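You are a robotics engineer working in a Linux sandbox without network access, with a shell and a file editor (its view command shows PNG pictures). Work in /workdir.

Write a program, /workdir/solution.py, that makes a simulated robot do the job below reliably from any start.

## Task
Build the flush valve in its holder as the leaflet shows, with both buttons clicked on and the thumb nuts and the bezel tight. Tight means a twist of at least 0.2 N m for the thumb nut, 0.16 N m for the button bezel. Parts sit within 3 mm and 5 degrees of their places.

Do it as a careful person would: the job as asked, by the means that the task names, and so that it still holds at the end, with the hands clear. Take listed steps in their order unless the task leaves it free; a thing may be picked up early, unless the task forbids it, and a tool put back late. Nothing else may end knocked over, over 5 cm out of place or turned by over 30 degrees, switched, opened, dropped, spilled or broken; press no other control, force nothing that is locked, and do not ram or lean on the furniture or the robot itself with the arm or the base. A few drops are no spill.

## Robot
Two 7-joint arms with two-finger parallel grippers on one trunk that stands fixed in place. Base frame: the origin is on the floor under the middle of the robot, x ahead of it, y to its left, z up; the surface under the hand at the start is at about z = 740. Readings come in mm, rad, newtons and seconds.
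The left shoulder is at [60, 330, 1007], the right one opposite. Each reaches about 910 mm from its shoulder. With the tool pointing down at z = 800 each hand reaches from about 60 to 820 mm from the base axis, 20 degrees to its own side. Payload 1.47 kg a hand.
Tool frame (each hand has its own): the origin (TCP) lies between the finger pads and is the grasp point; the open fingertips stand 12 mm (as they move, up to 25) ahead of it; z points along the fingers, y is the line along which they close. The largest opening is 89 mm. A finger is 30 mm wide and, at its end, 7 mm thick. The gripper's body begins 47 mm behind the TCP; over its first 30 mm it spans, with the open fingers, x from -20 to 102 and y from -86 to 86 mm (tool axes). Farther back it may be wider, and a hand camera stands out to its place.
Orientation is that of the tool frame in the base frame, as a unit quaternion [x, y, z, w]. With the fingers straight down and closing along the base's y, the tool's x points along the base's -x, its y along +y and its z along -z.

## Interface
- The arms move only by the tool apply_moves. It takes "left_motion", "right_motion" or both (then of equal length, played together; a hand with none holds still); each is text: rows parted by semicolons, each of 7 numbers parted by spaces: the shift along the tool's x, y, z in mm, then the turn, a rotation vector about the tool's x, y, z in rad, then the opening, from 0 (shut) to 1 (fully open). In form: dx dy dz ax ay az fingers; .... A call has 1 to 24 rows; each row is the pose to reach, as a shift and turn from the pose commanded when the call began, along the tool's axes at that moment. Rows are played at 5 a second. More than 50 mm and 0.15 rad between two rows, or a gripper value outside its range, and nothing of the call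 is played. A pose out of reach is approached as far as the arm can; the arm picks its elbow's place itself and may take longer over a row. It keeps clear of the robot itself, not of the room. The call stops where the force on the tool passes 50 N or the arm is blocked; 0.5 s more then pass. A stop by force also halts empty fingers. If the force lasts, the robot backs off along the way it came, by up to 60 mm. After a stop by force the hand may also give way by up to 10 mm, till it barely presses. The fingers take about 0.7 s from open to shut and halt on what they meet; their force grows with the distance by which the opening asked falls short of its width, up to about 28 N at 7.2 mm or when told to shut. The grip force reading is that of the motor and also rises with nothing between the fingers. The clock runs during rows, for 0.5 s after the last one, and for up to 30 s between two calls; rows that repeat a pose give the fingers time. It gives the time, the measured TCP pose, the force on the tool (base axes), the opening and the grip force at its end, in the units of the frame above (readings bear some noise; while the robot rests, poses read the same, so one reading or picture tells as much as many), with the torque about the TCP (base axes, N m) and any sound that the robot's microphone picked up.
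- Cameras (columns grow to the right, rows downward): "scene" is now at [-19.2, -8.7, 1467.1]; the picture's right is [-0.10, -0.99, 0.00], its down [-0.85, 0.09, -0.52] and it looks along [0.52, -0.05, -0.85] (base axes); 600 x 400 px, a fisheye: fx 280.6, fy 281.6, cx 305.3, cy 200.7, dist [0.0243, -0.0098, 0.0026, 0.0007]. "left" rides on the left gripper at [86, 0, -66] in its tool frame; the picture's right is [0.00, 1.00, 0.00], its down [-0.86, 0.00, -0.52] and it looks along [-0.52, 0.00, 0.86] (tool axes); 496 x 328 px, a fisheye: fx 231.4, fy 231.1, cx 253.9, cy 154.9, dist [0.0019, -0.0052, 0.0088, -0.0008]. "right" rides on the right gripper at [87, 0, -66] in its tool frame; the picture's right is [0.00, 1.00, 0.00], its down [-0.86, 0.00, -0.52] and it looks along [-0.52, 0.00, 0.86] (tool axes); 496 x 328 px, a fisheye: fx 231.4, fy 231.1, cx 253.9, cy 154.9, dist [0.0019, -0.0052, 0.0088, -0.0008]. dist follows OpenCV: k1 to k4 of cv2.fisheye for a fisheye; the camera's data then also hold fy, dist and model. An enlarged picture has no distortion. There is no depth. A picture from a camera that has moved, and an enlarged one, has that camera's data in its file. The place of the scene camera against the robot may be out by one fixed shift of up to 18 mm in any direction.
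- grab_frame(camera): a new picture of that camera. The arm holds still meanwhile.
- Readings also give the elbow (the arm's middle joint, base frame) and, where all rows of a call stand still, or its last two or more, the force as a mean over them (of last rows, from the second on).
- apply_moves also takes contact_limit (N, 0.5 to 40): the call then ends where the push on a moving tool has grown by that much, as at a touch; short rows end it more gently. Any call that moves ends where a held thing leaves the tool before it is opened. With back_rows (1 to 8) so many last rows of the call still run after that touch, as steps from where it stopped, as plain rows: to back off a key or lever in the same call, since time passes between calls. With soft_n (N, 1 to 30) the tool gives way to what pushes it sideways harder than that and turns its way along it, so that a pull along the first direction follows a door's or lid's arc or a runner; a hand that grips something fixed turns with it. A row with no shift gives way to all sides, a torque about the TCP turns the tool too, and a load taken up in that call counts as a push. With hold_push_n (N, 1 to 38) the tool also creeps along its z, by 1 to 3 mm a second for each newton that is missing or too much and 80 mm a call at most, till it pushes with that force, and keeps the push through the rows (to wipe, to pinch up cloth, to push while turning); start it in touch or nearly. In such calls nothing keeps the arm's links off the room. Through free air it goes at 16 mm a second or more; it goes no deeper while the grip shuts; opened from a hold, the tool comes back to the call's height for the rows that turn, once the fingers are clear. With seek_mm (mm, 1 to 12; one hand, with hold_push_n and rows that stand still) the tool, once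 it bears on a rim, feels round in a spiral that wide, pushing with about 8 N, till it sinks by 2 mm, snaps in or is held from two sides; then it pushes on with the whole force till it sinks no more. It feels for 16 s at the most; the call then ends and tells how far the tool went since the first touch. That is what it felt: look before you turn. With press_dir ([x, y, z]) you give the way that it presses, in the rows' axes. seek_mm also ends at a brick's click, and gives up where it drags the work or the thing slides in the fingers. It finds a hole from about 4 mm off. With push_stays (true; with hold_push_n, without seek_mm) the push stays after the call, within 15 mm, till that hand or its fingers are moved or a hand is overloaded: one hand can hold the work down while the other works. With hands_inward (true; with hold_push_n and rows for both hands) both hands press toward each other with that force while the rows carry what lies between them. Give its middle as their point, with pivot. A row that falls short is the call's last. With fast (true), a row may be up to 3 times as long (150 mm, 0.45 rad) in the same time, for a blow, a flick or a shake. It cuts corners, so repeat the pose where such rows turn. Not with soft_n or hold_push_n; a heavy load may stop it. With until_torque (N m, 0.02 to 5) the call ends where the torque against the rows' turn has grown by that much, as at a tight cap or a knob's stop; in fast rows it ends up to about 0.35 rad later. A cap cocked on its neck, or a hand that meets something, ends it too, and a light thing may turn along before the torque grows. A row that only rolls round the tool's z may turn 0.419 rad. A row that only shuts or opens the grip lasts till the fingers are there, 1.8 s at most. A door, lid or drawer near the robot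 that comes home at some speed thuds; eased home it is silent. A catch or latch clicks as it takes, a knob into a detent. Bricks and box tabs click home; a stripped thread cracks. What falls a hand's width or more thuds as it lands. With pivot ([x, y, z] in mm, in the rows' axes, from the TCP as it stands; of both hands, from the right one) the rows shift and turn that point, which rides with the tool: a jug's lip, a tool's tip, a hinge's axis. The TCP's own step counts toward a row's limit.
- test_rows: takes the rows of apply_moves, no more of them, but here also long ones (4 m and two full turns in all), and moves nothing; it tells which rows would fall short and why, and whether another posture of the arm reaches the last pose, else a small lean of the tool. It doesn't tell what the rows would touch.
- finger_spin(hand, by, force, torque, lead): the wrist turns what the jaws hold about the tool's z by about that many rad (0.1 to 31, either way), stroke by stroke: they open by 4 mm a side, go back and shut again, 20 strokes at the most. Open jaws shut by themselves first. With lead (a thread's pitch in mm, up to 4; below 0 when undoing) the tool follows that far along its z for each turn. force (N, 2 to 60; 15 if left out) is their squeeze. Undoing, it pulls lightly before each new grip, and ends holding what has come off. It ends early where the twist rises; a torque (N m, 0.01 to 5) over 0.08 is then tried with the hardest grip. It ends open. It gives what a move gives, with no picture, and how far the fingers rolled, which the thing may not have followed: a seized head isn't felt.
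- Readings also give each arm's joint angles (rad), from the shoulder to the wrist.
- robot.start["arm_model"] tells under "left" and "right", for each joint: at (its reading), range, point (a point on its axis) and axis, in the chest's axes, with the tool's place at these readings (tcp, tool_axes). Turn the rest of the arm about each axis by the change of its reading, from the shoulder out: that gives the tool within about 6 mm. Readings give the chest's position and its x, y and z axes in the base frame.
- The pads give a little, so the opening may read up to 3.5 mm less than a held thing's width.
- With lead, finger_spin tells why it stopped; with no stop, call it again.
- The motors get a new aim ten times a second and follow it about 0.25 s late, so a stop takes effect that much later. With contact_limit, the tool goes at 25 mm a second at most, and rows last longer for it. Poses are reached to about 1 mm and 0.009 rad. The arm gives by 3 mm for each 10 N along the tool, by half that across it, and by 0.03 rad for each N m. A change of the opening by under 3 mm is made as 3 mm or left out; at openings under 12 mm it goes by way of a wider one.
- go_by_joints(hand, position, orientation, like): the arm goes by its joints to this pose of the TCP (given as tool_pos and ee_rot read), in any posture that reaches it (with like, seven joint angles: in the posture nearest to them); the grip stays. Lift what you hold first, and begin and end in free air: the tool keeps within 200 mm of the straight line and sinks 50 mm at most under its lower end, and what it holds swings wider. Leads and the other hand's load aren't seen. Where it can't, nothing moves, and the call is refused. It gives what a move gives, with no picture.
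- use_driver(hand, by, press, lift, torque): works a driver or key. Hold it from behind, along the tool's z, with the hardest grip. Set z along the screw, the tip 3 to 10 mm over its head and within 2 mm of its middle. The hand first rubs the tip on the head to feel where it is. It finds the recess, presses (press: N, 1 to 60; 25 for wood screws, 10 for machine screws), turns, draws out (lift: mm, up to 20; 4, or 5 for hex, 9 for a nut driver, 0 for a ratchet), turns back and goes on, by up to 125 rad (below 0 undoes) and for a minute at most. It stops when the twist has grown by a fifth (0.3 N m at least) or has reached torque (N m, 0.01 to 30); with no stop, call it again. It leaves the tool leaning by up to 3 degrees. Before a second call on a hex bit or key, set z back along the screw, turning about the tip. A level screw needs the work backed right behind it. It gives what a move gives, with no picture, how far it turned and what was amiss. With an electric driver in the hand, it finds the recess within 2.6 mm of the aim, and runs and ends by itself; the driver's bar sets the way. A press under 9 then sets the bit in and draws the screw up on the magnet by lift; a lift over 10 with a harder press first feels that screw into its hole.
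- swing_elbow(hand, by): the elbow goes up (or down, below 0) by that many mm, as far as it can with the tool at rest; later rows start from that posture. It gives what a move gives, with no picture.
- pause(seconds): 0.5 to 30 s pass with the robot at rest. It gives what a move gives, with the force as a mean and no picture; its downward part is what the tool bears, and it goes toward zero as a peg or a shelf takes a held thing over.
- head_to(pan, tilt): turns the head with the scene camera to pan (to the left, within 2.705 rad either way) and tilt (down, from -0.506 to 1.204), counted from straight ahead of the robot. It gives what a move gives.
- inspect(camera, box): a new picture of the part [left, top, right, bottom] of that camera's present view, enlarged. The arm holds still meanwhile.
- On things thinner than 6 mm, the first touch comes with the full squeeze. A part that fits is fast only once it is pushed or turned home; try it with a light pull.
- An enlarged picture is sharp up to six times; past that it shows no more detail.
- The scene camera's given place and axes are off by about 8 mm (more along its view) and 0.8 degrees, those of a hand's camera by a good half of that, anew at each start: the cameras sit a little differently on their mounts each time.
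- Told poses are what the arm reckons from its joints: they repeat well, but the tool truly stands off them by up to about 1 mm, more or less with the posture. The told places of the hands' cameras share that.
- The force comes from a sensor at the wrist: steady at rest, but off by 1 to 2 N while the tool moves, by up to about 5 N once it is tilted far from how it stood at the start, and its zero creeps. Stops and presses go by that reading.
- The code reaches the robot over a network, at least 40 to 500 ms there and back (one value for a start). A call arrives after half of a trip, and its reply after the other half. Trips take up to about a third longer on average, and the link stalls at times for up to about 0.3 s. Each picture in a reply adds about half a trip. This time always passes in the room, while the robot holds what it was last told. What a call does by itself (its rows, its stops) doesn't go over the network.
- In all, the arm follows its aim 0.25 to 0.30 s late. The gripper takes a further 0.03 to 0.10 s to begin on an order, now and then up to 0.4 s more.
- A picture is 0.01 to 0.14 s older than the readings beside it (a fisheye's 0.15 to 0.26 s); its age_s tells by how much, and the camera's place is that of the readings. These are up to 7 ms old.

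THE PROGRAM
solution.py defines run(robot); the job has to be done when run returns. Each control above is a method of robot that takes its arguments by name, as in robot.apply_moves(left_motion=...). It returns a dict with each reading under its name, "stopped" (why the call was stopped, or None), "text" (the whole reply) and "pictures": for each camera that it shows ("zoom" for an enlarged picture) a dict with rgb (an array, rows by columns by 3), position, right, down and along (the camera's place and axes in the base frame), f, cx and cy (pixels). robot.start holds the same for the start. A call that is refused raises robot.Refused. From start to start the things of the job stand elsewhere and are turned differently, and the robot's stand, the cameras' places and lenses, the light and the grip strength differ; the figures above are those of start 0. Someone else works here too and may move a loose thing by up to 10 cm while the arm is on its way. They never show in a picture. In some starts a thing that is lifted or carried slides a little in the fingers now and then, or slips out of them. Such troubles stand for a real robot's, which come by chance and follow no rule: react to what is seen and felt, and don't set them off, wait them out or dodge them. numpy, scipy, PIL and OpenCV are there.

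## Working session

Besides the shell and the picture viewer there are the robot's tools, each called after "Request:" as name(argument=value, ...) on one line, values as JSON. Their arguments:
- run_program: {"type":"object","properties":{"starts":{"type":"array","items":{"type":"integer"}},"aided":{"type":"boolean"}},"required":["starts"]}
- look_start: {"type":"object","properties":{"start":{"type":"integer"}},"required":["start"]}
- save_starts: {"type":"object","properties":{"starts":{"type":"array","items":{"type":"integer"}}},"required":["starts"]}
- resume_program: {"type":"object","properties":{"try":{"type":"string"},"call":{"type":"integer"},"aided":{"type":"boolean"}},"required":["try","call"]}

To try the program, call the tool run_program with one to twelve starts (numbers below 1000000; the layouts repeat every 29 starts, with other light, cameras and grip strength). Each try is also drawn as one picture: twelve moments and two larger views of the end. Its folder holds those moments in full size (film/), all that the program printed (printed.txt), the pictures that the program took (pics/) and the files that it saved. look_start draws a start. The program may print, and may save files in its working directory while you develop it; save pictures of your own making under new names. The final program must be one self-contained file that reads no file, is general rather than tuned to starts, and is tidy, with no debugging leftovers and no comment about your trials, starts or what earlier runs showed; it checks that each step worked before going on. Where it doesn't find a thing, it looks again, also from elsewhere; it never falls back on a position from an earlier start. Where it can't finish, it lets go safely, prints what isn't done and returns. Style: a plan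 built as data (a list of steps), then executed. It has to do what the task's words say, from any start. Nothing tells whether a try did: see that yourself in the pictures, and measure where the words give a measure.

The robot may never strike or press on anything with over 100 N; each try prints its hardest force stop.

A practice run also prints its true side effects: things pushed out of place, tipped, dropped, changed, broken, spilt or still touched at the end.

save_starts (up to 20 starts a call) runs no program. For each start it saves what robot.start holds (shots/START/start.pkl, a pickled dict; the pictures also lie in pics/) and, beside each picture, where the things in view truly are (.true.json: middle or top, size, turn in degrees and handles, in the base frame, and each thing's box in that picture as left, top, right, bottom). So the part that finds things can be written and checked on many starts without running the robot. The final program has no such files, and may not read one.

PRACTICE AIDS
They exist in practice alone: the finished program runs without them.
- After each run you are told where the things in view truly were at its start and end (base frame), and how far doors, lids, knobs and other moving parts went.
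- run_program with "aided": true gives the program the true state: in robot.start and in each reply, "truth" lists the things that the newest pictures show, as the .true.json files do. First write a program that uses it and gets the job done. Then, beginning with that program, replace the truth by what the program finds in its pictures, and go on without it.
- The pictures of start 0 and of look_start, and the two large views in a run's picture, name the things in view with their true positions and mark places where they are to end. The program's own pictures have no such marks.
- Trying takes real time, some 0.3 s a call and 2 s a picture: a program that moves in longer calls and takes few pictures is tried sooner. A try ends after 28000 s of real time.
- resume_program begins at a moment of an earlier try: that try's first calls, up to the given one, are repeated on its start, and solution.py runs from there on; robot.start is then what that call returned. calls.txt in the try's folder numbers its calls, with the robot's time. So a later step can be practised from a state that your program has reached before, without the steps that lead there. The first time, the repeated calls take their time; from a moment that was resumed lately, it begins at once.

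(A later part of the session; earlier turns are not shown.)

Request:
run_program(starts=[1,3,4,5,9,6,8,11,14,17,18,19], aided=true)

```text
start 1: the program ran to its end; ended at 1650 s after 656 calls; force stops 0; side effects: none; picture: runs/034_start1/film.png
truly, at the start (base frame, mm): valve seal middle [526.0, 300.0, 748.0], turned -134.0 degrees; overflow tube middle [783.0, 192.0, 789.0], turned 77.0 degrees; large float middle [670.0, 257.0, 753.0], turned 144.0 degrees; float collar middle [751.0, 389.0, 747.0], turned 13.0 degrees; small float middle [586.0, 411.0, 751.0], turned 132.0 degrees; float collar middle [479.0, 396.0, 747.0], turned -159.0 degrees; column spacer middle [447.0, -70.0, 790.0], turned -84.0 degrees; push rod middle [565.0, -166.0, 763.0], turned -90.0 degrees; column spacer middle [700.0, 73.0, 790.0], turned 35.0 degrees; push rod middle [565.0, -214.0, 763.0], turned -90.0 degrees; valve bridge middle [461.0, 165.0, 755.0], turned 32.0 degrees; thumb nut middle [496.0, -140.0, 747.0], turned -173.0 degrees; thumb nut middle [683.0, -293.0, 747.0], turned -156.0 degrees; small flush button middle [703.0, -116.0, 749.0], turned 86.0 degrees; large flush button middle [556.0, -313.0, 752.0], turned 172.0 degrees; button bezel middle [525.0, -55.0, 756.0], turned 163.0 degrees
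truly, at the end (base frame, mm): valve seal middle [594.0, 100.0, 790.0], turned -161.0 degrees; overflow tube middle [594.0, 99.0, 835.0], turned 60.0 degrees; large float middle [594.0, 100.0, 805.0], turned 129.0 degrees; float collar middle [594.0, 99.0, 862.0], turned -15.0 degrees; small float middle [594.0, 99.0, 844.0], turned 102.0 degrees; float collar middle [594.0, 99.0, 825.0], turned 173.0 degrees; column spacer middle [594.0, 27.0, 826.0], turned -81.0 degrees; push rod middle [593.0, 112.0, 907.0], turned -59.0 degrees; column spacer middle [594.0, 162.0, 826.0], turned 47.0 degrees; valve bridge middle [594.0, 95.0, 891.0], turned -90.0 degrees; thumb nut middle [594.0, 161.0, 892.0], turned -177.0 degrees; thumb nut middle [594.0, 27.0, 892.0], turned -140.0 degrees; small flush button middle [703.0, -116.0, 749.0], turned 86.0 degrees; large flush button middle [594.0, 90.0, 919.0], turned -92.0 degrees; button bezel middle [525.0, -55.0, 756.0], turned 163.0 degrees
stopped: too much went wrong in trying to put the small button on its rod

start 3: the program ran to its end; ended at 1495 s after 789 calls; force stops 0; side effects: none; picture: runs/034_start3/film.png
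truly, at the start (base frame, mm): valve seal middle [428.0, 431.0, 748.0], turned 40.0 degrees; overflow tube middle [660.0, 176.0, 789.0], turned 142.0 degrees; large float middle [561.0, 539.0, 753.0], turned 163.0 degrees; float collar middle [423.0, 113.0, 747.0], turned 140.0 degrees; small float middle [602.0, 428.0, 751.0], turned 108.0 degrees; float collar middle [627.0, 265.0, 747.0], turned -5.0 degrees; column spacer middle [795.0, -112.0, 790.0], turned -12.0 degrees; push rod middle [515.0, -116.0, 763.0], turned -90.0 degrees; column spacer middle [690.0, 64.0, 790.0], turned 80.0 degrees; push rod middle [515.0, -164.0, 763.0], turned -90.0 degrees; valve bridge middle [430.0, 258.0, 755.0], turned -90.0 degrees; thumb nut middle [735.0, -255.0, 747.0], turned 47.0 degrees; thumb nut middle [365.0, 204.0, 747.0], turned -45.0 degrees; small flush button middle [396.0, -81.0, 749.0], turned 152.0 degrees; large flush button middle [587.0, -2.0, 752.0], turned 21.0 degrees; button bezel middle [509.0, -245.0, 756.0], turned -175.0 degrees
truly, at the end (base frame, mm): valve seal middle [544.0, 149.0, 790.0], turned -6.0 degrees; overflow tube middle [544.0, 149.0, 835.0], turned 138.0 degrees; large float middle [545.0, 150.0, 805.0], turned 117.0 degrees; float collar middle [545.0, 149.0, 825.0], turned 140.0 degrees; small float middle [545.0, 149.0, 844.0], turned 76.0 degrees; float collar middle [545.0, 149.0, 862.0], turned -18.0 degrees; column spacer middle [545.0, 77.0, 826.0], turned 20.0 degrees; push rod middle [545.0, 160.0, 907.0], turned -60.0 degrees; column spacer middle [544.0, 211.0, 826.0], turned 108.0 degrees; push rod middle [545.0, 136.0, 907.0], turned -109.0 degrees; valve bridge middle [544.0, 144.0, 891.0], turned -90.0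 degrees; thumb nut middle [545.0, 77.0, 892.0], turned 65.0 degrees; thumb nut middle [544.0, 211.0, 892.0], turned -72.0 degrees; small flush button middle [544.0, 161.0, 919.0], turned -95.0 degrees; large flush button middle [544.0, 139.0, 919.0], turned -91.0 degrees; button bezel middle [544.0, 149.0, 912.0], turned -158.0 degrees

start 4: the program ran to its end; ended at 1608 s after 829 calls; force stops 0; side effects: none; picture: runs/034_start4/film.png
truly, at the start (base frame, mm): valve seal middle [582.0, 289.0, 748.0], turned -54.0 degrees; overflow tube middle [479.0, 427.0, 789.0], turned -122.0 degrees; large float middle [677.0, 400.0, 753.0], turned -38.0 degrees; float collar middle [439.0, 288.0, 747.0], turned -69.0 degrees; small float middle [530.0, 181.0, 751.0], turned 74.0 degrees; float collar middle [665.0, 281.0, 747.0], turned 6.0 degrees; column spacer middle [455.0, -289.0, 790.0], turned -123.0 degrees; push rod middle [565.0, -216.0, 763.0], turned -90.0 degrees; column spacer middle [718.0, -53.0, 790.0], turned 148.0 degrees; push rod middle [565.0, -264.0, 763.0], turned -90.0 degrees; valve bridge middle [482.0, 35.0, 755.0], turned 72.0 degrees; thumb nut middle [518.0, -84.0, 747.0], turned -163.0 degrees; thumb nut middle [644.0, 167.0, 747.0], turned -87.0 degrees; small flush button middle [524.0, -411.0, 749.0], turned -146.0 degrees; large flush button middle [590.0, -84.0, 752.0], turned -107.0 degrees; button bezel middle [710.0, -139.0, 756.0], turned -60.0 degrees
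truly, at the end (base frame, mm): valve seal middle [595.0, 50.0, 790.0], turned -82.0 degrees; overflow tube middle [595.0, 50.0, 835.0], turned -165.0 degrees; large float middle [595.0, 50.0, 805.0], turned -68.0 degrees; float collar middle [595.0, 49.0, 862.0], turned -81.0 degrees; small float middle [595.0, 49.0, 844.0], turned 46.0 degrees; float collar middle [595.0, 49.0, 825.0], turned -22.0 degrees; column spacer middle [596.0, -21.0, 826.0], turned -95.0 degrees; push rod middle [594.0, 64.0, 907.0], turned -41.0 degrees; column spacer middle [594.0, 113.0, 826.0], turned 162.0 degrees; push rod middle [595.0, 39.0, 907.0], turned -29.0 degrees; valve bridge middle [595.0, 46.0, 891.0], turned -89.0 degrees; thumb nut middle [596.0, -22.0, 892.0], turned 170.0 degrees; thumb nut middle [594.0, 112.0, 892.0], turned -68.0 degrees; small flush button middle [597.0, 59.0, 938.0], turned -90.0 degrees; large flush button middle [595.0, 42.0, 919.0], turned -90.0 degrees; button bezel middle [710.0, -139.0, 756.0], turned -60.0 degrees
stopped: too much went wrong in trying to put the small button on its rod

start 5: the program ran to its end; ended at 983 s after 1358 calls; force stops 0; side effects: none; picture: runs/034_start5/film.png
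truly, at the start (base frame, mm): valve seal middle [531.0, 480.0, 748.0], turned 168.0 degrees; overflow tube middle [494.0, 259.0, 789.0], turned -74.0 degrees; large float middle [413.0, 441.0, 753.0], turned 0.0 degrees; float collar middle [632.0, 472.0, 747.0], turned 88.0 degrees; small float middle [606.0, 348.0, 751.0], turned 124.0 degrees; float collar middle [759.0, 368.0, 747.0], turned 62.0 degrees; column spacer middle [506.0, -106.0, 790.0], turned -65.0 degrees; push rod middle [565.0, -166.0, 763.0], turned -90.0 degrees; column spacer middle [656.0, -251.0, 790.0], turned 121.0 degrees; push rod middle [565.0, -214.0, 763.0], turned -90.0 degrees; valve bridge middle [466.0, 55.0, 755.0], turned -62.0 degrees; thumb nut middle [831.0, -113.0, 747.0], turned -80.0 degrees; thumb nut middle [731.0, 215.0, 747.0], turned -119.0 degrees; small flush button middle [511.0, -266.0, 749.0], turned 20.0 degrees; large flush button middle [454.0, -235.0, 752.0], turned -82.0 degrees; button bezel middle [728.0, 12.0, 756.0], turned -116.0 degrees
truly, at the end (base frame, mm): valve seal middle [594.0, 101.0, 790.0], turned 122.0 degrees; overflow tube middle [595.0, 101.0, 835.0], turned -85.0 degrees; large float middle [594.0, 101.0, 805.0], turned -43.0 degrees; float collar middle [632.0, 472.0, 747.0], turned 88.0 degrees; small float middle [595.0, 101.0, 844.0], turned 79.0 degrees; float collar middle [595.0, 101.0, 826.0], turned 28.0 degrees; column spacer middle [506.0, -106.0, 790.0], turned -65.0 degrees; push rod middle [565.0, -166.0, 763.0], turned -90.0 degrees; column spacer middle [656.0, -251.0, 790.0], turned 121.0 degrees; push rod middle [565.0, -214.0, 763.0], turned -90.0 degrees; valve bridge middle [466.0, 55.0, 755.0], turned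 -62.0 degrees; thumb nut middle [831.0, -113.0, 747.0], turned -80.0 degrees; thumb nut middle [731.0, 215.0, 747.0], turned -119.0 degrees; small flush button middle [511.0, -266.0, 749.0], turned 20.0 degrees; large flush button middle [454.0, -235.0, 752.0], turned -82.0 degrees; button bezel middle [728.0, 12.0, 756.0], turned -116.0 degrees
stopped: too much went wrong in trying to put the second collar on the tube

start 9: the program ran to its end; ended at 1847 s after 879 calls; force stops 0; side effects: none; picture: runs/034_start9/film.png
truly, at the start (base frame, mm): valve seal middle [648.0, 303.0, 748.0], turned -4.0 degrees; overflow tube middle [761.0, 305.0, 789.0], turned 140.0 degrees; large float middle [554.0, 406.0, 753.0], turned 100.0 degrees; float collar middle [779.0, 152.0, 747.0], turned 134.0 degrees; small float middle [796.0, 396.0, 751.0], turned 87.0 degrees; float collar middle [726.0, 580.0, 747.0], turned -104.0 degrees; column spacer middle [731.0, -125.0, 790.0], turned -145.0 degrees; column spacer middle [697.0, -21.0, 790.0], turned 12.0 degrees; valve bridge middle [554.0, 96.0, 755.0], turned -169.0 degrees; thumb nut middle [555.0, -8.0, 747.0], turned -14.0 degrees; thumb nut middle [572.0, 232.0, 747.0], turned -98.0 degrees; small flush button middle [871.0, -78.0, 749.0], turned -169.0 degrees; large flush button middle [569.0, -140.0, 752.0], turned -82.0 degrees; button bezel middle [720.0, -286.0, 756.0], turned 88.0 degrees; valve base middle [695.0, 145.0, 822.0], turned -90.0 degrees
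truly, at the end (base frame, mm): valve seal middle [695.0, 151.0, 790.0], turned -22.0 degrees; overflow tube middle [695.0, 151.0, 835.0], turned 125.0 degrees; large float middle [696.0, 151.0, 805.0], turned 73.0 degrees; float collar middle [695.0, 151.0, 862.0], turned 125.0 degrees; small float middle [695.0, 151.0, 844.0], turned 57.0 degrees; float collar middle [695.0, 151.0, 825.0], turned -154.0 degrees; column spacer middle [694.0, 78.0, 826.0], turned -134.0 degrees; column spacer middle [696.0, 212.0, 826.0], turned 26.0 degrees; valve bridge middle [695.0, 145.0, 891.0], turned -91.0 degrees; thumb nut middle [695.0, 78.0, 892.0], turned -14.0 degrees; thumb nut middle [696.0, 212.0, 892.0], turned -112.0 degrees; small flush button middle [509.0, 176.0, 749.0], turned 138.0 degrees; large flush button middle [694.0, 141.0, 919.0], turned -88.0 degrees; button bezel middle [720.0, -286.0, 756.0], turned 88.0 degrees
stopped: too much went wrong in trying to put the small button on its rod

start 6: the program ran to its end; ended at 1660 s after 670 calls; force stops 0; side effects: none; picture: runs/034_start6/film.png
truly, at the start (base frame, mm): valve seal middle [632.0, 218.0, 748.0], turned 67.0 degrees; overflow tube middle [444.0, 387.0, 789.0], turned -170.0 degrees; large float middle [493.0, 215.0, 753.0], turned -59.0 degrees; float collar middle [739.0, 278.0, 747.0], turned 124.0 degrees; small float middle [569.0, 367.0, 751.0], turned 34.0 degrees; float collar middle [645.0, 134.0, 747.0], turned 14.0 degrees; column spacer middle [447.0, -196.0, 790.0], turned 149.0 degrees; push rod middle [565.0, -266.0, 763.0], turned -90.0 degrees; column spacer middle [726.0, -11.0, 790.0], turned -48.0 degrees; push rod middle [565.0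, -314.0, 763.0], turned -90.0 degrees; valve bridge middle [467.0, -75.0, 755.0], turned -119.0 degrees; thumb nut middle [471.0, -269.0, 747.0], turned 5.0 degrees; thumb nut middle [669.0, -265.0, 747.0], turned 39.0 degrees; small flush button middle [611.0, -275.0, 749.0], turned 46.0 degrees; large flush button middle [717.0, -90.0, 752.0], turned 104.0 degrees; button bezel middle [594.0, -159.0, 756.0], turned 89.0 degrees
truly, at the end (base frame, mm): valve seal middle [594.0, -1.0, 790.0], turned 36.0 degrees; overflow tube middle [595.0, -1.0, 835.0], turned 147.0 degrees; large float middle [594.0, 0.0, 805.0], turned -71.0 degrees; float collar middle [595.0, -1.0, 863.0], turned 141.0 degrees; small float middle [594.0, -1.0, 844.0], turned 6.0 degrees; float collar middle [595.0, 0.0, 826.0], turned 48.0 degrees; column spacer middle [595.0, -73.0, 826.0], turned 166.0 degrees; push rod middle [594.0, 11.0, 907.0], turned -61.0 degrees; column spacer middle [594.0, 62.0, 826.0], turned -29.0 degrees; push rod middle [595.0, -12.0, 907.0], turned -28.0 degrees; valve bridge middle [595.0, -6.0, 891.0], turned -90.0 degrees; thumb nut middle [594.0, -72.0, 892.0], turned 5.0 degrees; thumb nut middle [594.0, 62.0, 892.0], turned 56.0 degrees; small flush button middle [611.0, -275.0, 749.0], turned 46.0 degrees; large flush button middle [595.0, -10.0, 919.0], turned -90.0 degrees; button bezel middle [594.0, -159.0, 756.0], turned 89.0 degrees
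stopped: too much went wrong in trying to put the small button on its rod

start 8: the program ran to its end; ended at 1692 s after 761 calls; force stops 0; side effects: none; picture: runs/034_start8/film.png
truly, at the start (base frame, mm): valve seal middle [429.0, 224.0, 748.0], turned -100.0 degrees; overflow tube middle [593.0, 276.0, 789.0], turned 100.0 degrees; large float middle [484.0, 325.0, 753.0], turned 16.0 degrees; float collar middle [641.0, 375.0, 747.0], turned 167.0 degrees; small float middle [450.0, 408.0, 751.0], turned 22.0 degrees; float collar middle [512.0, 222.0, 747.0], turned 50.0 degrees; column spacer middle [472.0, -82.0, 790.0], turned 149.0 degrees; push rod middle [565.0, -116.0, 763.0], turned -90.0 degrees; column spacer middle [650.0, 27.0, 790.0], turned 81.0 degrees; push rod middle [565.0, -164.0, 763.0], turned -90.0 degrees; valve bridge middle [457.0, 88.0, 755.0], turned -18.0 degrees; thumb nut middle [411.0, -184.0, 747.0], turned -136.0 degrees; thumb nut middle [420.0, -49.0, 747.0], turned -24.0 degrees; small flush button middle [742.0, 51.0, 749.0], turned -45.0 degrees; large flush button middle [614.0, -46.0, 752.0], turned -157.0 degrees; button bezel middle [763.0, -36.0, 756.0], turned -131.0 degrees
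truly, at the end (base frame, mm): valve seal middle [594.0, 150.0, 790.0], turned -115.0 degrees; overflow tube middle [594.0, 151.0, 835.0], turned 98.0 degrees; large float middle [594.0, 151.0, 805.0], turned 2.0 degrees; float collar middle [595.0, 151.0, 862.0], turned 154.0 degrees; small float middle [595.0, 151.0, 844.0], turned -3.0 degrees; float collar middle [594.0, 152.0, 825.0], turned 39.0 degrees; column spacer middle [596.0, 79.0, 826.0], turned 166.0 degrees; push rod middle [595.0, 162.0, 907.0], turned -73.0 degrees; column spacer middle [594.0, 212.0, 826.0], turned 98.0 degrees; push rod middle [595.0, 138.0, 907.0], turned -107.0 degrees; valve bridge middle [595.0, 145.0, 891.0], turned -89.0 degrees; thumb nut middle [596.0, 78.0, 892.0], turned -118.0 degrees; thumb nut middle [594.0, 212.0, 892.0], turned -24.0 degrees; small flush button middle [594.0, 163.0, 919.0], turned -85.0 degrees; large flush button middle [595.0, 141.0, 919.0], turned -89.0 degrees; button bezel middle [595.0, 150.0, 912.0], turned -114.0 degrees

start 11: the program ran to its end; ended at 1658 s after 672 calls; force stops 0; side effects: none; picture: runs/034_start11/film.png
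truly, at the start (base frame, mm): valve seal middle [635.0, 209.0, 748.0], turned 110.0 degrees; overflow tube middle [733.0, 243.0, 789.0], turned -25.0 degrees; large float middle [431.0, 26.0, 753.0], turned 117.0 degrees; float collar middle [731.0, 121.0, 747.0], turned 71.0 degrees; small float middle [494.0, 290.0, 751.0], turned 96.0 degrees; float collar middle [479.0, 206.0, 747.0], turned 107.0 degrees; column spacer middle [766.0, -272.0, 790.0], turned -101.0 degrees; push rod middle [565.0, -216.0, 763.0], turned -90.0 degrees; column spacer middle [503.0, 49.0, 790.0], turned 154.0 degrees; push rod middle [565.0, -264.0, 763.0], turned -90.0 degrees; valve bridge middle [467.0, -123.0, 755.0], turned -149.0 degrees; thumb nut middle [669.0, -196.0, 747.0], turned 117.0 degrees; thumb nut middle [798.0, 55.0, 747.0], turned -51.0 degrees; small flush button middle [465.0, -273.0, 749.0], turned 106.0 degrees; large flush button middle [642.0, -81.0, 752.0], turned 4.0 degrees; button bezel middle [739.0, -50.0, 756.0], turned -152.0 degrees
truly, at the end (base frame, mm): valve seal middle [594.0, 50.0, 790.0], turned 95.0 degrees; overflow tube middle [594.0, 51.0, 835.0], turned -5.0 degrees; large float middle [594.0, 51.0, 805.0], turned 102.0 degrees; float collar middle [595.0, 51.0, 826.0], turned 73.0 degrees; small float middle [594.0, 50.0, 844.0], turned 67.0 degrees; float collar middle [595.0, 51.0, 863.0], turned 90.0 degrees; column spacer middle [594.0, -22.0, 826.0], turned -68.0 degrees; push rod middle [594.0, 62.0, 907.0], turned -61.0 degrees; column spacer middle [594.0, 112.0, 826.0], turned 152.0 degrees; push rod middle [594.0, 38.0, 907.0], turned -31.0 degrees; valve bridge middle [594.0, 45.0, 891.0], turned -90.0 degrees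; thumb nut middle [594.0, -22.0, 892.0], turned 121.0 degrees; thumb nut middle [594.0, 112.0, 892.0], turned -109.0 degrees; small flush button middle [465.0, -273.0, 749.0], turned 106.0 degrees; large flush button middle [594.0, 41.0, 919.0], turned -90.0 degrees; button bezel middle [739.0, -50.0, 756.0], turned -152.0 degrees
stopped: too much went wrong in trying to put the small button on its rod

start 14: the program did not end by itself; ended at 55 s after 27 calls; force stops 0; side effects: none; picture: runs/034_start14/film.png
truly, at the start (base frame, mm): valve seal middle [365.0, 110.0, 748.0], turned -58.0 degrees; overflow tube middle [489.0, 220.0, 789.0], turned -32.0 degrees; large float middle [460.0, 369.0, 753.0], turned -77.0 degrees; float collar middle [631.0, 97.0, 747.0], turned -180.0 degrees; small float middle [549.0, 309.0, 751.0], turned 166.0 degrees; float collar middle [660.0, 14.0, 747.0], turned -154.0 degrees; column spacer middle [592.0, -143.0, 790.0], turned -146.0 degrees; push rod middle [515.0, -216.0, 763.0], turned -90.0 degrees; column spacer middle [656.0, -74.0, 790.0], turned 98.0 degrees; push rod middle [515.0, -264.0, 763.0], turned -90.0 degrees; valve bridge middle [450.0, -44.0, 755.0], turned -100.0 degrees; thumb nut middle [471.0, 135.0, 747.0], turned 40.0 degrees; thumb nut middle [377.0, -37.0, 747.0], turned 155.0 degrees; small flush button middle [457.0, -333.0, 749.0], turned -86.0 degrees; large flush button middle [427.0, -210.0, 752.0], turned -135.0 degrees; button bezel middle [694.0, -391.0, 756.0], turned 125.0 degrees
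truly, at the end (base frame, mm): valve seal middle [365.0, 110.0, 748.0], turned -58.0 degrees; overflow tube middle [489.0, 220.0, 789.0], turned -32.0 degrees; large float middle [460.0, 369.0, 753.0], turned -77.0 degrees; float collar middle [631.0, 97.0, 747.0], turned -180.0 degrees; small float middle [549.0, 309.0, 751.0], turned 166.0 degrees; float collar middle [660.0, 14.0, 747.0], turned -154.0 degrees; column spacer middle [592.0, -143.0, 790.0], turned -146.0 degrees; push rod middle [515.0, -216.0, 763.0], turned -90.0 degrees; column spacer middle [656.0, -74.0, 790.0], turned 98.0 degrees; push rod middle [515.0, -264.0, 763.0], turned -90.0 degrees; valve bridge middle [450.0, -44.0, 755.0], turned -100.0 degrees; thumb nut middle [471.0, 135.0, 747.0], turned 40.0 degrees; thumb nut middle [377.0, -37.0, 747.0], turned 155.0 degrees; small flush button middle [457.0, -333.0, 749.0], turned -86.0 degrees; large flush button middle [427.0, -210.0, 752.0], turned -135.0 degrees; button bezel middle [694.0, -391.0, 756.0], turned 125.0 degrees

start 17: the program ran to its end; ended at 1433 s after 792 calls; force stops 0; side effects: none; picture: runs/034_start17/film.png
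truly, at the start (base frame, mm): valve seal middle [643.0, 145.0, 748.0], turned -165.0 degrees; overflow tube middle [769.0, 178.0, 789.0], turned 148.0 degrees; large float middle [494.0, 198.0, 753.0], turned -145.0 degrees; float collar middle [606.0, -132.0, 747.0], turned 87.0 degrees; small float middle [442.0, 367.0, 751.0], turned -19.0 degrees; float collar middle [690.0, 53.0, 747.0], turned 28.0 degrees; column spacer middle [541.0, -196.0, 790.0], turned 23.0 degrees; push rod middle [565.0, -266.0, 763.0], turned -90.0 degrees; column spacer middle [466.0, -321.0, 790.0], turned 53.0 degrees; push rod middle [565.0, -314.0, 763.0], turned -90.0 degrees; valve bridge middle [459.0, -60.0, 755.0], turned 116.0 degrees; thumb nut middle [722.0, -275.0, 747.0], turned 3.0 degrees; thumb nut middle [496.0, 91.0, 747.0], turned 130.0 degrees; small flush button middle [436.0, -209.0, 749.0], turned 128.0 degrees; large flush button middle [498.0, -384.0, 752.0], turned -32.0 degrees; button bezel middle [677.0, -408.0, 756.0], turned -2.0 degrees
truly, at the end (base frame, mm): valve seal middle [595.0, -1.0, 790.0], turned 161.0 degrees; overflow tube middle [595.0, -1.0, 835.0], turned 135.0 degrees; large float middle [594.0, -1.0, 805.0], turned -157.0 degrees; float collar middle [596.0, -1.0, 863.0], turned -154.0 degrees; small float middle [595.0, -1.0, 844.0], turned -62.0 degrees; float collar middle [594.0, 0.0, 826.0], turned 20.0 degrees; column spacer middle [593.0, 61.0, 826.0], turned 56.0 degrees; push rod middle [594.0, 11.0, 907.0], turned -52.0 degrees; column spacer middle [595.0, -73.0, 826.0], turned 82.0 degrees; push rod middle [594.0, -12.0, 907.0], turned -32.0 degrees; valve bridge middle [594.0, -5.0, 891.0], turned -89.0 degrees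; thumb nut middle [596.0, -73.0, 892.0], turned 5.0 degrees; thumb nut middle [594.0, 61.0, 892.0], turned 151.0 degrees; small flush button middle [594.0, 12.0, 919.0], turned -85.0 degrees; large flush button middle [594.0, -10.0, 919.0], turned -87.0 degrees; button bezel middle [594.0, 0.0, 912.0], turned 44.0 degrees

start 18: the program ran to its end; ended at 1486 s after 795 calls; force stops 0; side effects: none; picture: runs/034_start18/film.png
truly, at the start (base frame, mm): valve seal middle [330.0, 425.0, 748.0], turned -31.0 degrees; overflow tube middle [542.0, 132.0, 789.0], turned 143.0 degrees; large float middle [472.0, 307.0, 753.0], turned -143.0 degrees; float collar middle [325.0, 248.0, 747.0], turned -11.0 degrees; small float middle [478.0, 434.0, 751.0], turned -153.0 degrees; float collar middle [577.0, 235.0, 747.0], turned 41.0 degrees; column spacer middle [567.0, -213.0, 790.0], turned 170.0 degrees; push rod middle [415.0, -116.0, 763.0], turned -90.0 degrees; column spacer middle [559.0, -63.0, 790.0], turned 111.0 degrees; push rod middle [415.0, -164.0, 763.0], turned -90.0 degrees; valve bridge middle [325.0, 103.0, 755.0], turned -127.0 degrees; thumb nut middle [461.0, -15.0, 747.0], turned 65.0 degrees; thumb nut middle [650.0, 110.0, 747.0], turned 69.0 degrees; small flush button middle [334.0, -166.0, 749.0], turned 156.0 degrees; large flush button middle [327.0, -30.0, 752.0], turned 59.0 degrees; button bezel middle [433.0, -285.0, 756.0], turned 70.0 degrees
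truly, at the end (base frame, mm): valve seal middle [445.0, 148.0, 790.0], turned -118.0 degrees; overflow tube middle [445.0, 148.0, 835.0], turned 142.0 degrees; large float middle [445.0, 149.0, 805.0], turned -143.0 degrees; float collar middle [445.0, 149.0, 826.0], turned -27.0 degrees; small float middle [446.0, 148.0, 844.0], turned 162.0 degrees; float collar middle [446.0, 148.0, 863.0], turned 26.0 degrees; column spacer middle [446.0, 77.0, 826.0], turned -157.0 degrees; push rod middle [444.0, 161.0, 907.0], turned -63.0 degrees; column spacer middle [444.0, 211.0, 826.0], turned 141.0 degrees; push rod middle [445.0, 138.0, 907.0], turned -45.0 degrees; valve bridge middle [445.0, 144.0, 891.0], turned -89.0 degrees; thumb nut middle [444.0, 211.0, 892.0], turned 66.0 degrees; thumb nut middle [446.0, 77.0, 892.0], turned 47.0 degrees; small flush button middle [444.0, 162.0, 919.0], turned -88.0 degrees; large flush button middle [445.0, 140.0, 919.0], turned -89.0 degrees; button bezel middle [445.0, 149.0, 912.0], turned 117.0 degrees

start 19: the program ran to its end; ended at 1782 s after 785 calls; force stops 0; side effects: none; picture: runs/034_start19/film.png
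truly, at the start (base frame, mm): valve seal middle [446.0, 302.0, 748.0], turned -101.0 degrees; overflow tube middle [730.0, -126.0, 789.0], turned -81.0 degrees; large float middle [533.0, 320.0, 753.0], turned -163.0 degrees; float collar middle [621.0, 108.0, 747.0], turned 124.0 degrees; small float middle [666.0, 188.0, 751.0], turned 123.0 degrees; float collar middle [721.0, 62.0, 747.0], turned 167.0 degrees; column spacer middle [493.0, -163.0, 790.0], turned 56.0 degrees; push rod middle [565.0, -316.0, 763.0], turned -90.0 degrees; column spacer middle [432.0, -143.0, 790.0], turned 163.0 degrees; push rod middle [565.0, -364.0, 763.0], turned -90.0 degrees; valve bridge middle [497.0, 110.0, 755.0], turned 89.0 degrees; thumb nut middle [682.0, 3.0, 747.0], turned 129.0 degrees; small flush button middle [551.0, -195.0, 749.0], turned 179.0 degrees; large flush button middle [442.0, -452.0, 752.0], turned -17.0 degrees; button bezel middle [677.0, -390.0, 756.0], turned -83.0 degrees; valve base middle [595.0, -55.0, 822.0], turned -90.0 degrees
truly, at the end (base frame, mm): valve seal middle [595.0, -50.0, 790.0], turned -127.0 degrees; overflow tube middle [595.0, -51.0, 835.0], turned -79.0 degrees; large float middle [595.0, -50.0, 805.0], turned 167.0 degrees; float collar middle [595.0, -51.0, 826.0], turned 110.0 degrees; small float middle [595.0, -51.0, 844.0], turned 95.0 degrees; float collar middle [595.0, -51.0, 863.0], turned 153.0 degrees; column spacer middle [595.0, 11.0, 826.0], turned 62.0 degrees; push rod middle [595.0, -40.0, 907.0], turned -60.0 degrees; column spacer middle [595.0, -123.0, 826.0], turned 167.0 degrees; push rod middle [595.0, -63.0, 907.0], turned -17.0 degrees; valve bridge middle [595.0, -57.0, 891.0], turned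 -89.0 degrees; thumb nut middle [594.0, 11.0, 892.0], turned 59.0 degrees; thumb nut middle [596.0, -123.0, 892.0], turned 132.0 degrees; small flush button middle [595.0, -39.0, 919.0], turned -95.0 degrees; large flush button middle [595.0, -61.0, 919.0], turned -93.0 degrees; button bezel middle [595.0, -52.0, 912.0], turned -37.0 degrees
```

```bash
cd /workdir && python dev/sm.py 034 | tr '\n' '|' | sed 's/|==/\n==/g' | cut -c1-2600
```

```text
== 034_start1|0@1:|1@41:|2@42: L0 seek ok s-0.4/.96|3@79: L15 held(100 r0.93 d3) ok s0.2/.93|4@112: L0 ok s2.2/.96|5@147: L0 seek ok s1.0/.84|6@184: L0 ok s1.3/.90|7@219: L0 seek ok s0.9/.76|8@257: L0 ok s-1.5/.94|9@293: R0 ok s-1.8/.93|10@329: L0 ok s0.4/.88|11@364: L0 ok s0.6/.96|12@398: s0.9/.95 spin spin spin! spin! s-6.1/.94|13@418: R0 seek ok s-0.1/.90|14@455: s-0.1/.89 spin spin spin! spin! s-7.0/.91|15@475: L0 ok s0.9/.92|16@510: R15 ok s1.1/.91|17@545: R0> L0 ok s-1.8/.96|18@604: s1.4/.95 snap s-0.5/.94 [620 -1.9]|19@621: [621 PRINT no move small flush button] [626 PRINT no move small flush button] [626 no hand has a way to take the small flush button] [626 PRINT no move small flush button] [630 PRINT no move small flush button] [630 no hand has a way to take the small flush button] [630 PRINT no move small flush button] [634 PRINT no move small flush button] [634 no hand has a way to take the small flush button] [634 PRINT no move small flush button] [638 PRINT no move small flush button] [638 no hand has a way to take the small flush button] [638 PRINT no move small flush button] [642 PRINT no move small flush button] [642 no hand has a way to take the small flush button] [642 PRINT no move small flush button] [646 PRINT no move small flush button] [646 no hand has a way to take the small flush button] [646 PRINT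 no move small flush button] [650 PRINT no move small flush button] [650 no hand has a way to take the small flush button] [650 PRINT no move small flush button] [654 PRINT no move small flush button] [654 no hand has a way to take the small flush button] [654 too much went wrong in trying to put the small button on its]|99@654: END real 2619
== 034_start11|0@1:|1@41:|2@42: L0 seek ok s0.6/.97|3@78: L0 ok s0.3/.97|4@113: R0 ok s1.0/.97|5@150: L0 ok s1.5/.88|6@188: L0 seek ok s0.9/.80|7@225: R0 seek ok s0.8/.80|8@264: L0 ok s0.0/.92|9@302: R15 ok s-1.4/.94|10@337: L0 ok s0.2/.96|11@372: L30 ok s3.9/.96 s0.7/.93 s1.1/.00 [421 0.3]|12@422: s0.7/.94 spin spin spin! spin! s-7.0/.94|13@442: R0 ok s0.2/.94|14@476: s0.4/.95 spin spin spin spin! spin! s-7.2/.98|15@498: R0 ok s0.1/.92|16@531: R0 ok s-0.1/.92|17@564: R0> R0 ok s-0.9/.97|18@622: s1.4/.98 snap s0.3/.98 [638 -1.3]|19@639: [639 PRINT no move small flush button] [643 PRINT no move small flush button] [643 no hand has a way to take the small flush button] [643 PRINT no move small flush button] [647 PRINT no move small flush button] [647 no hand has a way to take the small flush button] [647 PRINT no move small flush button] [651 PRINT no move small flush button] [651 no hand has a way to take the small flush button] [651 PRINT no move small flush button] [655 PRINT no move small flush button] [655 no hand has a way to take the small flush button] [655 PRINT no move small flush button] [659 PRINT no move small flush button] [659 no hand has a way to take the small flush button] [659 PRINT no move small flush button] [663 PRINT no move small flush button] [663 no hand has a way to take the small flush button] [663 PRINT no move small flush button] [667 PRINT no move small flush button] [667 no hand has a way to take the small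 flush button] [667 PRINT no move small flush button] [671 PRINT no move small flush button] [671 no hand has a way to take the small flush button] [671 too much went wrong in trying to put the small button on its]|99@671: END real 2475
== 034_start14|0@1:
== 034_start17|0@1:|1@40:|2@41: L0 seek ok s0.1/.96|3@79: L15 [90 the overflow tube has moved] L30 ok s0.4/.90|4@131: L0 ok s1.8/.95|5@166: L0 ok s-0.0/.69|6@201: L0 seek ok s1.5/.80|7@238: R-20> L0 ok s0.6/.76|8@301: R0 ok s-1.1/.86|9@339: R0 ok s-0.9/.93|10@373: L0 ok s0.3/.86|11@409: R0 ok s0.2/.96|12@444: s0.2/.92 spin spin spin spin! spin! s-6.4/.96|13@466: R0 ok s0.3/.96|14@499: s0.3/.94 spin spin spin spin! spin! s-6.7/.98|15@521: R0 ok s0.2/.91|16@554: R0 ok s-0.4/.90|17@587: R0 ok s-0.8/.90|18@620: s-0.6/.95 snap s-1.6/.98 [636 -0.9]|19@637: R0> L60> R0 ok s-0.2/.98|20@724: s0.3/.96 snap s1.4/.97 [740 -0.9]|21@741: R0 ok s0.3/.91|22@774: s0.1/.89 spin spin! spin! s-5.4/.91|99@791: END real 2264
== 034_start18|0@1:|1@41:|2@42: L15> R0 seek ok s-0.3/.96|3@106: L0 ok s-0.4/.92|4@142: L0 ok s1.6/.93|5@177: R0 ok s1.5/.89|6@214: L0 ok s1.1/.95|7@251: L0 ok s-3.2/.80|8@286: L0 ok s-0.3/.90|9@322: R0 ok s-0.4/.92|10@357: L0 ok s-0.3/.94|11@392: R0 seek ok s0.2/.95|12@430: s0.3/.94 spin spin spin! spin! s-5.9/.96|13@450: L0 ok s0.2/.93|14@487: s0.1/.96 spin spin spin! spin! s-6.7/.96|15@507: L0 ok s1.2/.96|16@540: R0 seek ok s0.7/.92|17@578: L0 ok s-0.9/.94|18@615: s-0.8/.00 snap s-1.9/.96 [631 -1.0]|19@632: L0> R60> L0 ok s-0.7/.00|20@725: s0.6/.98 snap s-0.6/.00 [741 -0.9]|21@742: R0 ok s0.6/.91|22@777: s1.3/.91 spin spin! spin! s-4.7/.92|99@794: END real 2212
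== 034_start19|0@1:|1@41:|2@42: L0 seek ok s-0.3/.91|3@80: R0 [92 the overflow tube has moved] R15 ok s0.0/.92|4@130: L0 ok s0.3/.94|5@167: L0 ok s0.8/.94|6@202: L0 ok s1.2/.78|7@237: L0 seek ok s0.4/.97|8@273: R0 ok s-0.9/.88|9@311: R0 ok s-0.4/.81|10@346: R0 ok s0.2/.90|11@380: L0 ok s0.2/.92|12@415: s0.1/.94 spin spin spin spin! spin! s-7.2/.90|13@437: R-5 ok s0.1/.00|14@471: s0.3/.87 spin spin spin! spin! s-6.9/.94|15@491: R0 seek ok s0.3/.97|16@527: R0 seek ok s1.3/.98|17@563: R0 ok s-1.6/.99|18@597: s0.3/.00 snap s-1.4/.95 [613 0.0]|19@614: R0> L60> R0 ok s4.0/.95 s0.4/.98 s0.7/.97 [716 1.3]|20@717: s0.5/.98 snap s0.8/.96 [733 -0.1]|21@734: R0 ok s0.9/.91|22@767: s0.2/.94 spin spin! spin! s-5.6/.90|99@784: END real 2680
== 034_start3|0@1:|1@41:|2@42: L0 seek ok s-0.1/.96|3@78: L0 [99 the overflow tube has slipped out of the fingers] s0.3/.91|4@104: L0 [113 the large float has moved] L0 ok s1.6/.90|5@152: R0 ok s1.4/.84|6@189: L0 seek ok s1.2/.84|7@228: L0 ok s0.8/.79|8@262: L0 ok s-2.2/.90|9@298: R15 ok s-1.1/.94|10@333: L0 ok s0.1/.91|11@367: L0 ok s0.2/.96|12@401: s1.0/.96 spin spin spin spin! spin! s-7.5/.93|13@423: R0 ok s1.1/.96|14@456: s1.4/.98 spin spin spin! spin! s-5.0/.94|15@476: L0 seek ok s0.8/.93|16@514: L0 held(535 r0.95 d4) seek ok s-0.4/.96|17@550: L15> L0 ok s-2.2/.98|18@613: s-1.0/.96 snap s-1.6/.92 [629 -0.9]|19@630: R0> L60> L0 ok s0.3/.91|20@716: s0.6/.96 snap s0.1/.97 [732 -0.8]|21@733: R15 ok s0.7/.92|22@768: s0.8/.89 spin spin! spin! s-6.3/.92|99@787: END real 2304
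== 034_start4|0@1:|1@41: L-5> [52 the large flush button has moved]|2@59: L0 seek ok s0.2/.97|3@96: L0 ok s-0.2/.96|4@130: L0 ok s1.3/.97|5@166: L0 ok s1.4/.92|6@201: R0 ok s0.4/.79|7@238: L0 ok s0.4/.94|8@274: R15 ok s0.6/.93|9@312: R0 ok s-0.3/.89|10@346: R0 ok s0.3/.95|11@380: L0 ok s2.0/.98|12@416: s2.3/.96 spin spin spin spin! spin! s-5.8/.98|13@438: R0 seek ok s3.2/.92|14@475: s2.4/.94 spin spin spin spin! spin! s-6.0/.94|15@497: R0 held(522 r0.92 d5) seek ok s1.4/.91|16@533: R0 held(555 r0.85 d24) held(559 r0.94 d26) seek ok s1.5/.93|17@570: L0 ok s-1.1/.99|18@606: s0.0/.95 snap s-1.4/.92 [622 -1.5]|19@623: R0> [642 the small flush button has slipped out of the fingers] SEARCH(643) L0 held(673 r0.70 d8) seek seek STUCK(686) held(689 r0.78 d17) seek seek STUCK(698) held(701 r0.86 d6) seek seek STUCK(710) held(713 r0.94 d29) seek seek STUCK(722) [723 the small flush button does not go on] held(728 r0.93 d8) L0 [745 the small flush button has moved] L0 [759 the small flush button has moved] L0 held(781 r0.70 d14) seek ok sNone/.00 [803 the small flush button is not on its seat] SEARCH(803) [816 PRINT no move small flush button] [820 PRINT no move small flush button] [820 no hand has a way to take the small flush button] [820 PRINT no move small flush button] [824 PRINT no move small flush button] [824 no hand has a way to take the small flush button] [824 PRINT no move small flush button] [828 PRINT no move small flush button] [828 no hand has a way to take the small flush button] [828 too much went wrong in trying to put the small button on its]|99@828: END real 2964
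== 034_start5|0@1:|1@41:|2@42: L0 seek ok s0.1/.97|3@78: L0 ok s0.2/.93|4@112: L0 ok s1.8/.94|5@147: L0 thud [167 the float collar has slipped out of the fingers] sNone/.00 SEARCH(185) L45> R0 ok s1.6/.90|6@259: L0> R0 ok s1.7/.90|7@354: [417 PRINT no move float collar] [482 PRINT no move float collar] [482 no hand has a way to take the float collar] [542 PRINT no move float collar] [607 PRINT no move float collar] [607 no hand has a way to take the float collar] [667 PRINT no move float collar] [732 PRINT no move float collar] [732 no hand has a way to take the float collar] [792 PRINT no move float collar] [857 PRINT no move float collar] [857 no hand has a way to take the float collar] [917 PRINT no move float collar] [982 PRINT no move float collar] [982 no hand has a way to take the float collar] [1042 PRINT no move float collar] [1107 PRINT no move float collar] [1107 no hand has a way to take the float collar] [1167 PRINT no move float collar] [1232 PRINT no move float collar] [1232 no hand has a way to take the float collar] [1292 PRINT no move float collar] [1357 PRINT no move float collar] [1357 no hand has a way to take the float collar] [1357 too much went wrong in trying to put the second collar on th]|99@1357: END real 1382
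== 034_start6|0@1:|1@40:|2@41: L0 seek ok s-0.9/.95|3@79: L0 ok s0.1/.87|4@113: L0 ok s1.6/.91|5@148: L0 seek ok s0.2/.79|6@185: L0 seek ok s0.5/.73|7@222: L0 ok s1.3/.73|8@257: R15 ok s0.1/.95|9@295: R0 ok s-0.5/.85|10@330: L0 ok s0.1/.88|11@365: R0 ok s1.2/.00|12@400: s1.6/.90 spin spin spin spin! spin! s-6.5/.90|13@422: R0 ok s0.5/.96|14@455: s0.5/.96 spin spin spin spin! spin! s-5.3/.94|15@477: R0 seek ok s0.3/.88|16@513: R0 seek ok s0.3/.91|17@549: R0 ok s-0.9/.99|18@584: s-0.8/.98 snap s-0.4/.97 [600 -0.7]|19@601: [601 PRINT no move small flush button] SEARCH(606) [628 PRINT no move small flush button] [633 PRINT no move small flush button] [633 no hand has a way to take the small flush button] [633 PRINT no move small flush button] [637 PRINT no move small flush button] [637 no hand has a way to take the small flush button] [637 PRINT no move small flush button] [641 PRINT no move small flush button] [641 no hand has a way to take the small flush button] [641 PRINT no move small flush button] [645 PRINT no move small flush button] [645 no hand has a way to take the small flush button] [645 PRINT no move small flush button] SEARCH(649) [653 PRINT no move small flush button] [657 PRINT no move small flush button] [657 no hand has a way to take the small flush button] [657 PRINT no move small flush button] [661 PRINT no move small flush button] [661 no hand has a way to take the small flush button] [661 PRINT no move small flush button] [665 PRINT no move small flush button] [665 no hand has a way to take the small flush button] [665 PRINT no move small flush button] [669 PRINT no move small flush button] [669 no hand has a way to take the small flush button] [669 too much went wrong in trying to put the small button on its]|99@669: END real 3251
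== 034_start8|0@1:|1@41:|2@42: L0 seek ok s-0.2/.93|3@78: L0 ok s-0.0/.91|4@112: L0 ok s1.4/.91|5@147: L0 [157 the float collar has moved] L0 seek ok s2.0/.90|6@198: L0 seek ok s-0.3/.84|7@235: L0 seek ok s1.2/.85|8@272: L0 ok s-1.4/.89|9@308: L0 ok s-1.8/.79|10@343: L0 ok s0.3/.84|11@376: L0 ok s0.1/.96|12@410: s1.1/.98 spin spin spin! spin! s-7.1/.93|13@430: L0 ok s1.7/.88|14@463: s1.3/.83 spin spin spin spin! spin! s-6.9/.93|15@485: L0 ok s0.6/.92|16@518: L0 held(539 r0.88 d6) held(543 r0.89 d4) ok s0.5/.90|17@551: L0 ok s-0.7/.99|18@588: s-0.3/.97 snap s-1.2/.94 [604 -0.6]|19@605: L15> L60> held(652 r0.97 d9) L0 ok s0.4/.96|20@689: s0.9/.97 snap s0.7/.95 [705 -1.1]|21@706: R15 ok s0.6/.88|22@741: s0.1/.89 spin spin! spin! s-5.2/.88|99@760: END real 2502
== 034_start9|0@1:|1@40: L15> held(62 r0.99 d5)|2@67: L0 [85 the valve seal has slipped out of the fingers] SEARCH(86) L0 seek ok s-0.9/.95|3@131: L0 ok s-0.2/.89|4@165: L0 ok s1.1/.95|5@200: L0 ok s1.0/.88|6@235: L15 seek ok s1.0/.86|7@272: L15 seek ok s1.3/.87|8@309: L15 ok s-0.7/.81|9@345: R30 ok s-1.8/.97|10@380: L0 ok s0.3/.94|11@415: L0 ok s0.8/.00|12@449: s1.6/.94 spin spin spin! spin! s-7.8/.89|13@469: L15 ok s0.8/.00|14@503: s-0.1/.91 spin spin spin spin! spin! s-6.8/.98|15@525: L15 ok s1.8/.94|16@558: R0> L15 seek ok s1.3/.88|17@622: L0 ok s-1.9/.96|18@655: s-0.8/.97 snap s-1.0/.97 [671 -0.9]|19@672: R45> [695 the small flush button has slipped out of the fingers] SEARCH(696) L0 seek seek STUCK(739) held(742 r0.73 d5) seek seek STUCK(751) held(754 r0.79 d5) seek seek STUCK(763) held(766 r0.85 d5) seek seek STUCK(775) [776 the small flush button does not go on] thud [779 the small flush button has slipped out of the fingers] SEARCH(779) [801 PRINT no move small flush button] SEARCH(806) L0> [823 the small flush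 button has moved] L0 [838 the small flush button has moved] L60> [848 the small flush button has moved] R0> [861 the small flush button has moved] R0> [877 the small flush button has moved] [877 too much went wrong in trying to put the small button on its]|99@877: END real 2971|
```

```bash
cd /workdir && grep -h survey runs/034_*/log.txt | cut -c1-250 | head -40; ls runs/034_start14; tail -5 runs/034_start14/log.txt; tail -5 runs/034_start14/calls.txt; cat runs/034_start14/printed.txt; dmesg 2>/dev/null | tail -5
```

```text
  40    76 survey [] missing []
  40    84 survey [] missing []
  39    67 survey [] missing []
  40    72 survey [] missing []
  40    76 survey [] missing ['thumb nut', 'small flush button']
  40    76 survey [] missing []
  40    77 survey [('small flush button', 521, -415, 0.58)] missing []
 652  1236 survey [] missing []
 812  1579 survey [] missing ['small flush button']
  40    68 survey [] missing []
 194   319 survey [] missing []
  39    74 survey [] missing ['large flush button', 'small flush button']
 619  1310 survey [] missing ['small flush button']
  40    76 survey [] missing []
  39    91 survey [] missing []
  95   183 survey [('float collar', 560, -242, 0.0)] missing []
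 705  1407 survey [] missing []
 788  1669 survey [] missing ['small flush button']
calls.txt
film
film.png
log.txt
moves.txt
pics
printed.txt
solution.py
state00.pkl
v0017.pkl
v0021.pkl
v0025.pkl
   1     1 STEP 0 find the holder and the parts real 0
  26    43     test_rows {} | None F None w None  ['left hand would fall short: row 4 (row 4: the arm would meet the other arm; short by 84.0 mm and 0.454 rad; no clear posture reaches the last pose fro']
23 42.3 s apply_moves
24 43.4 s pause
25 43.5 s inspect
26 45.0 s test_rows
27 55.0 s apply_moves
```

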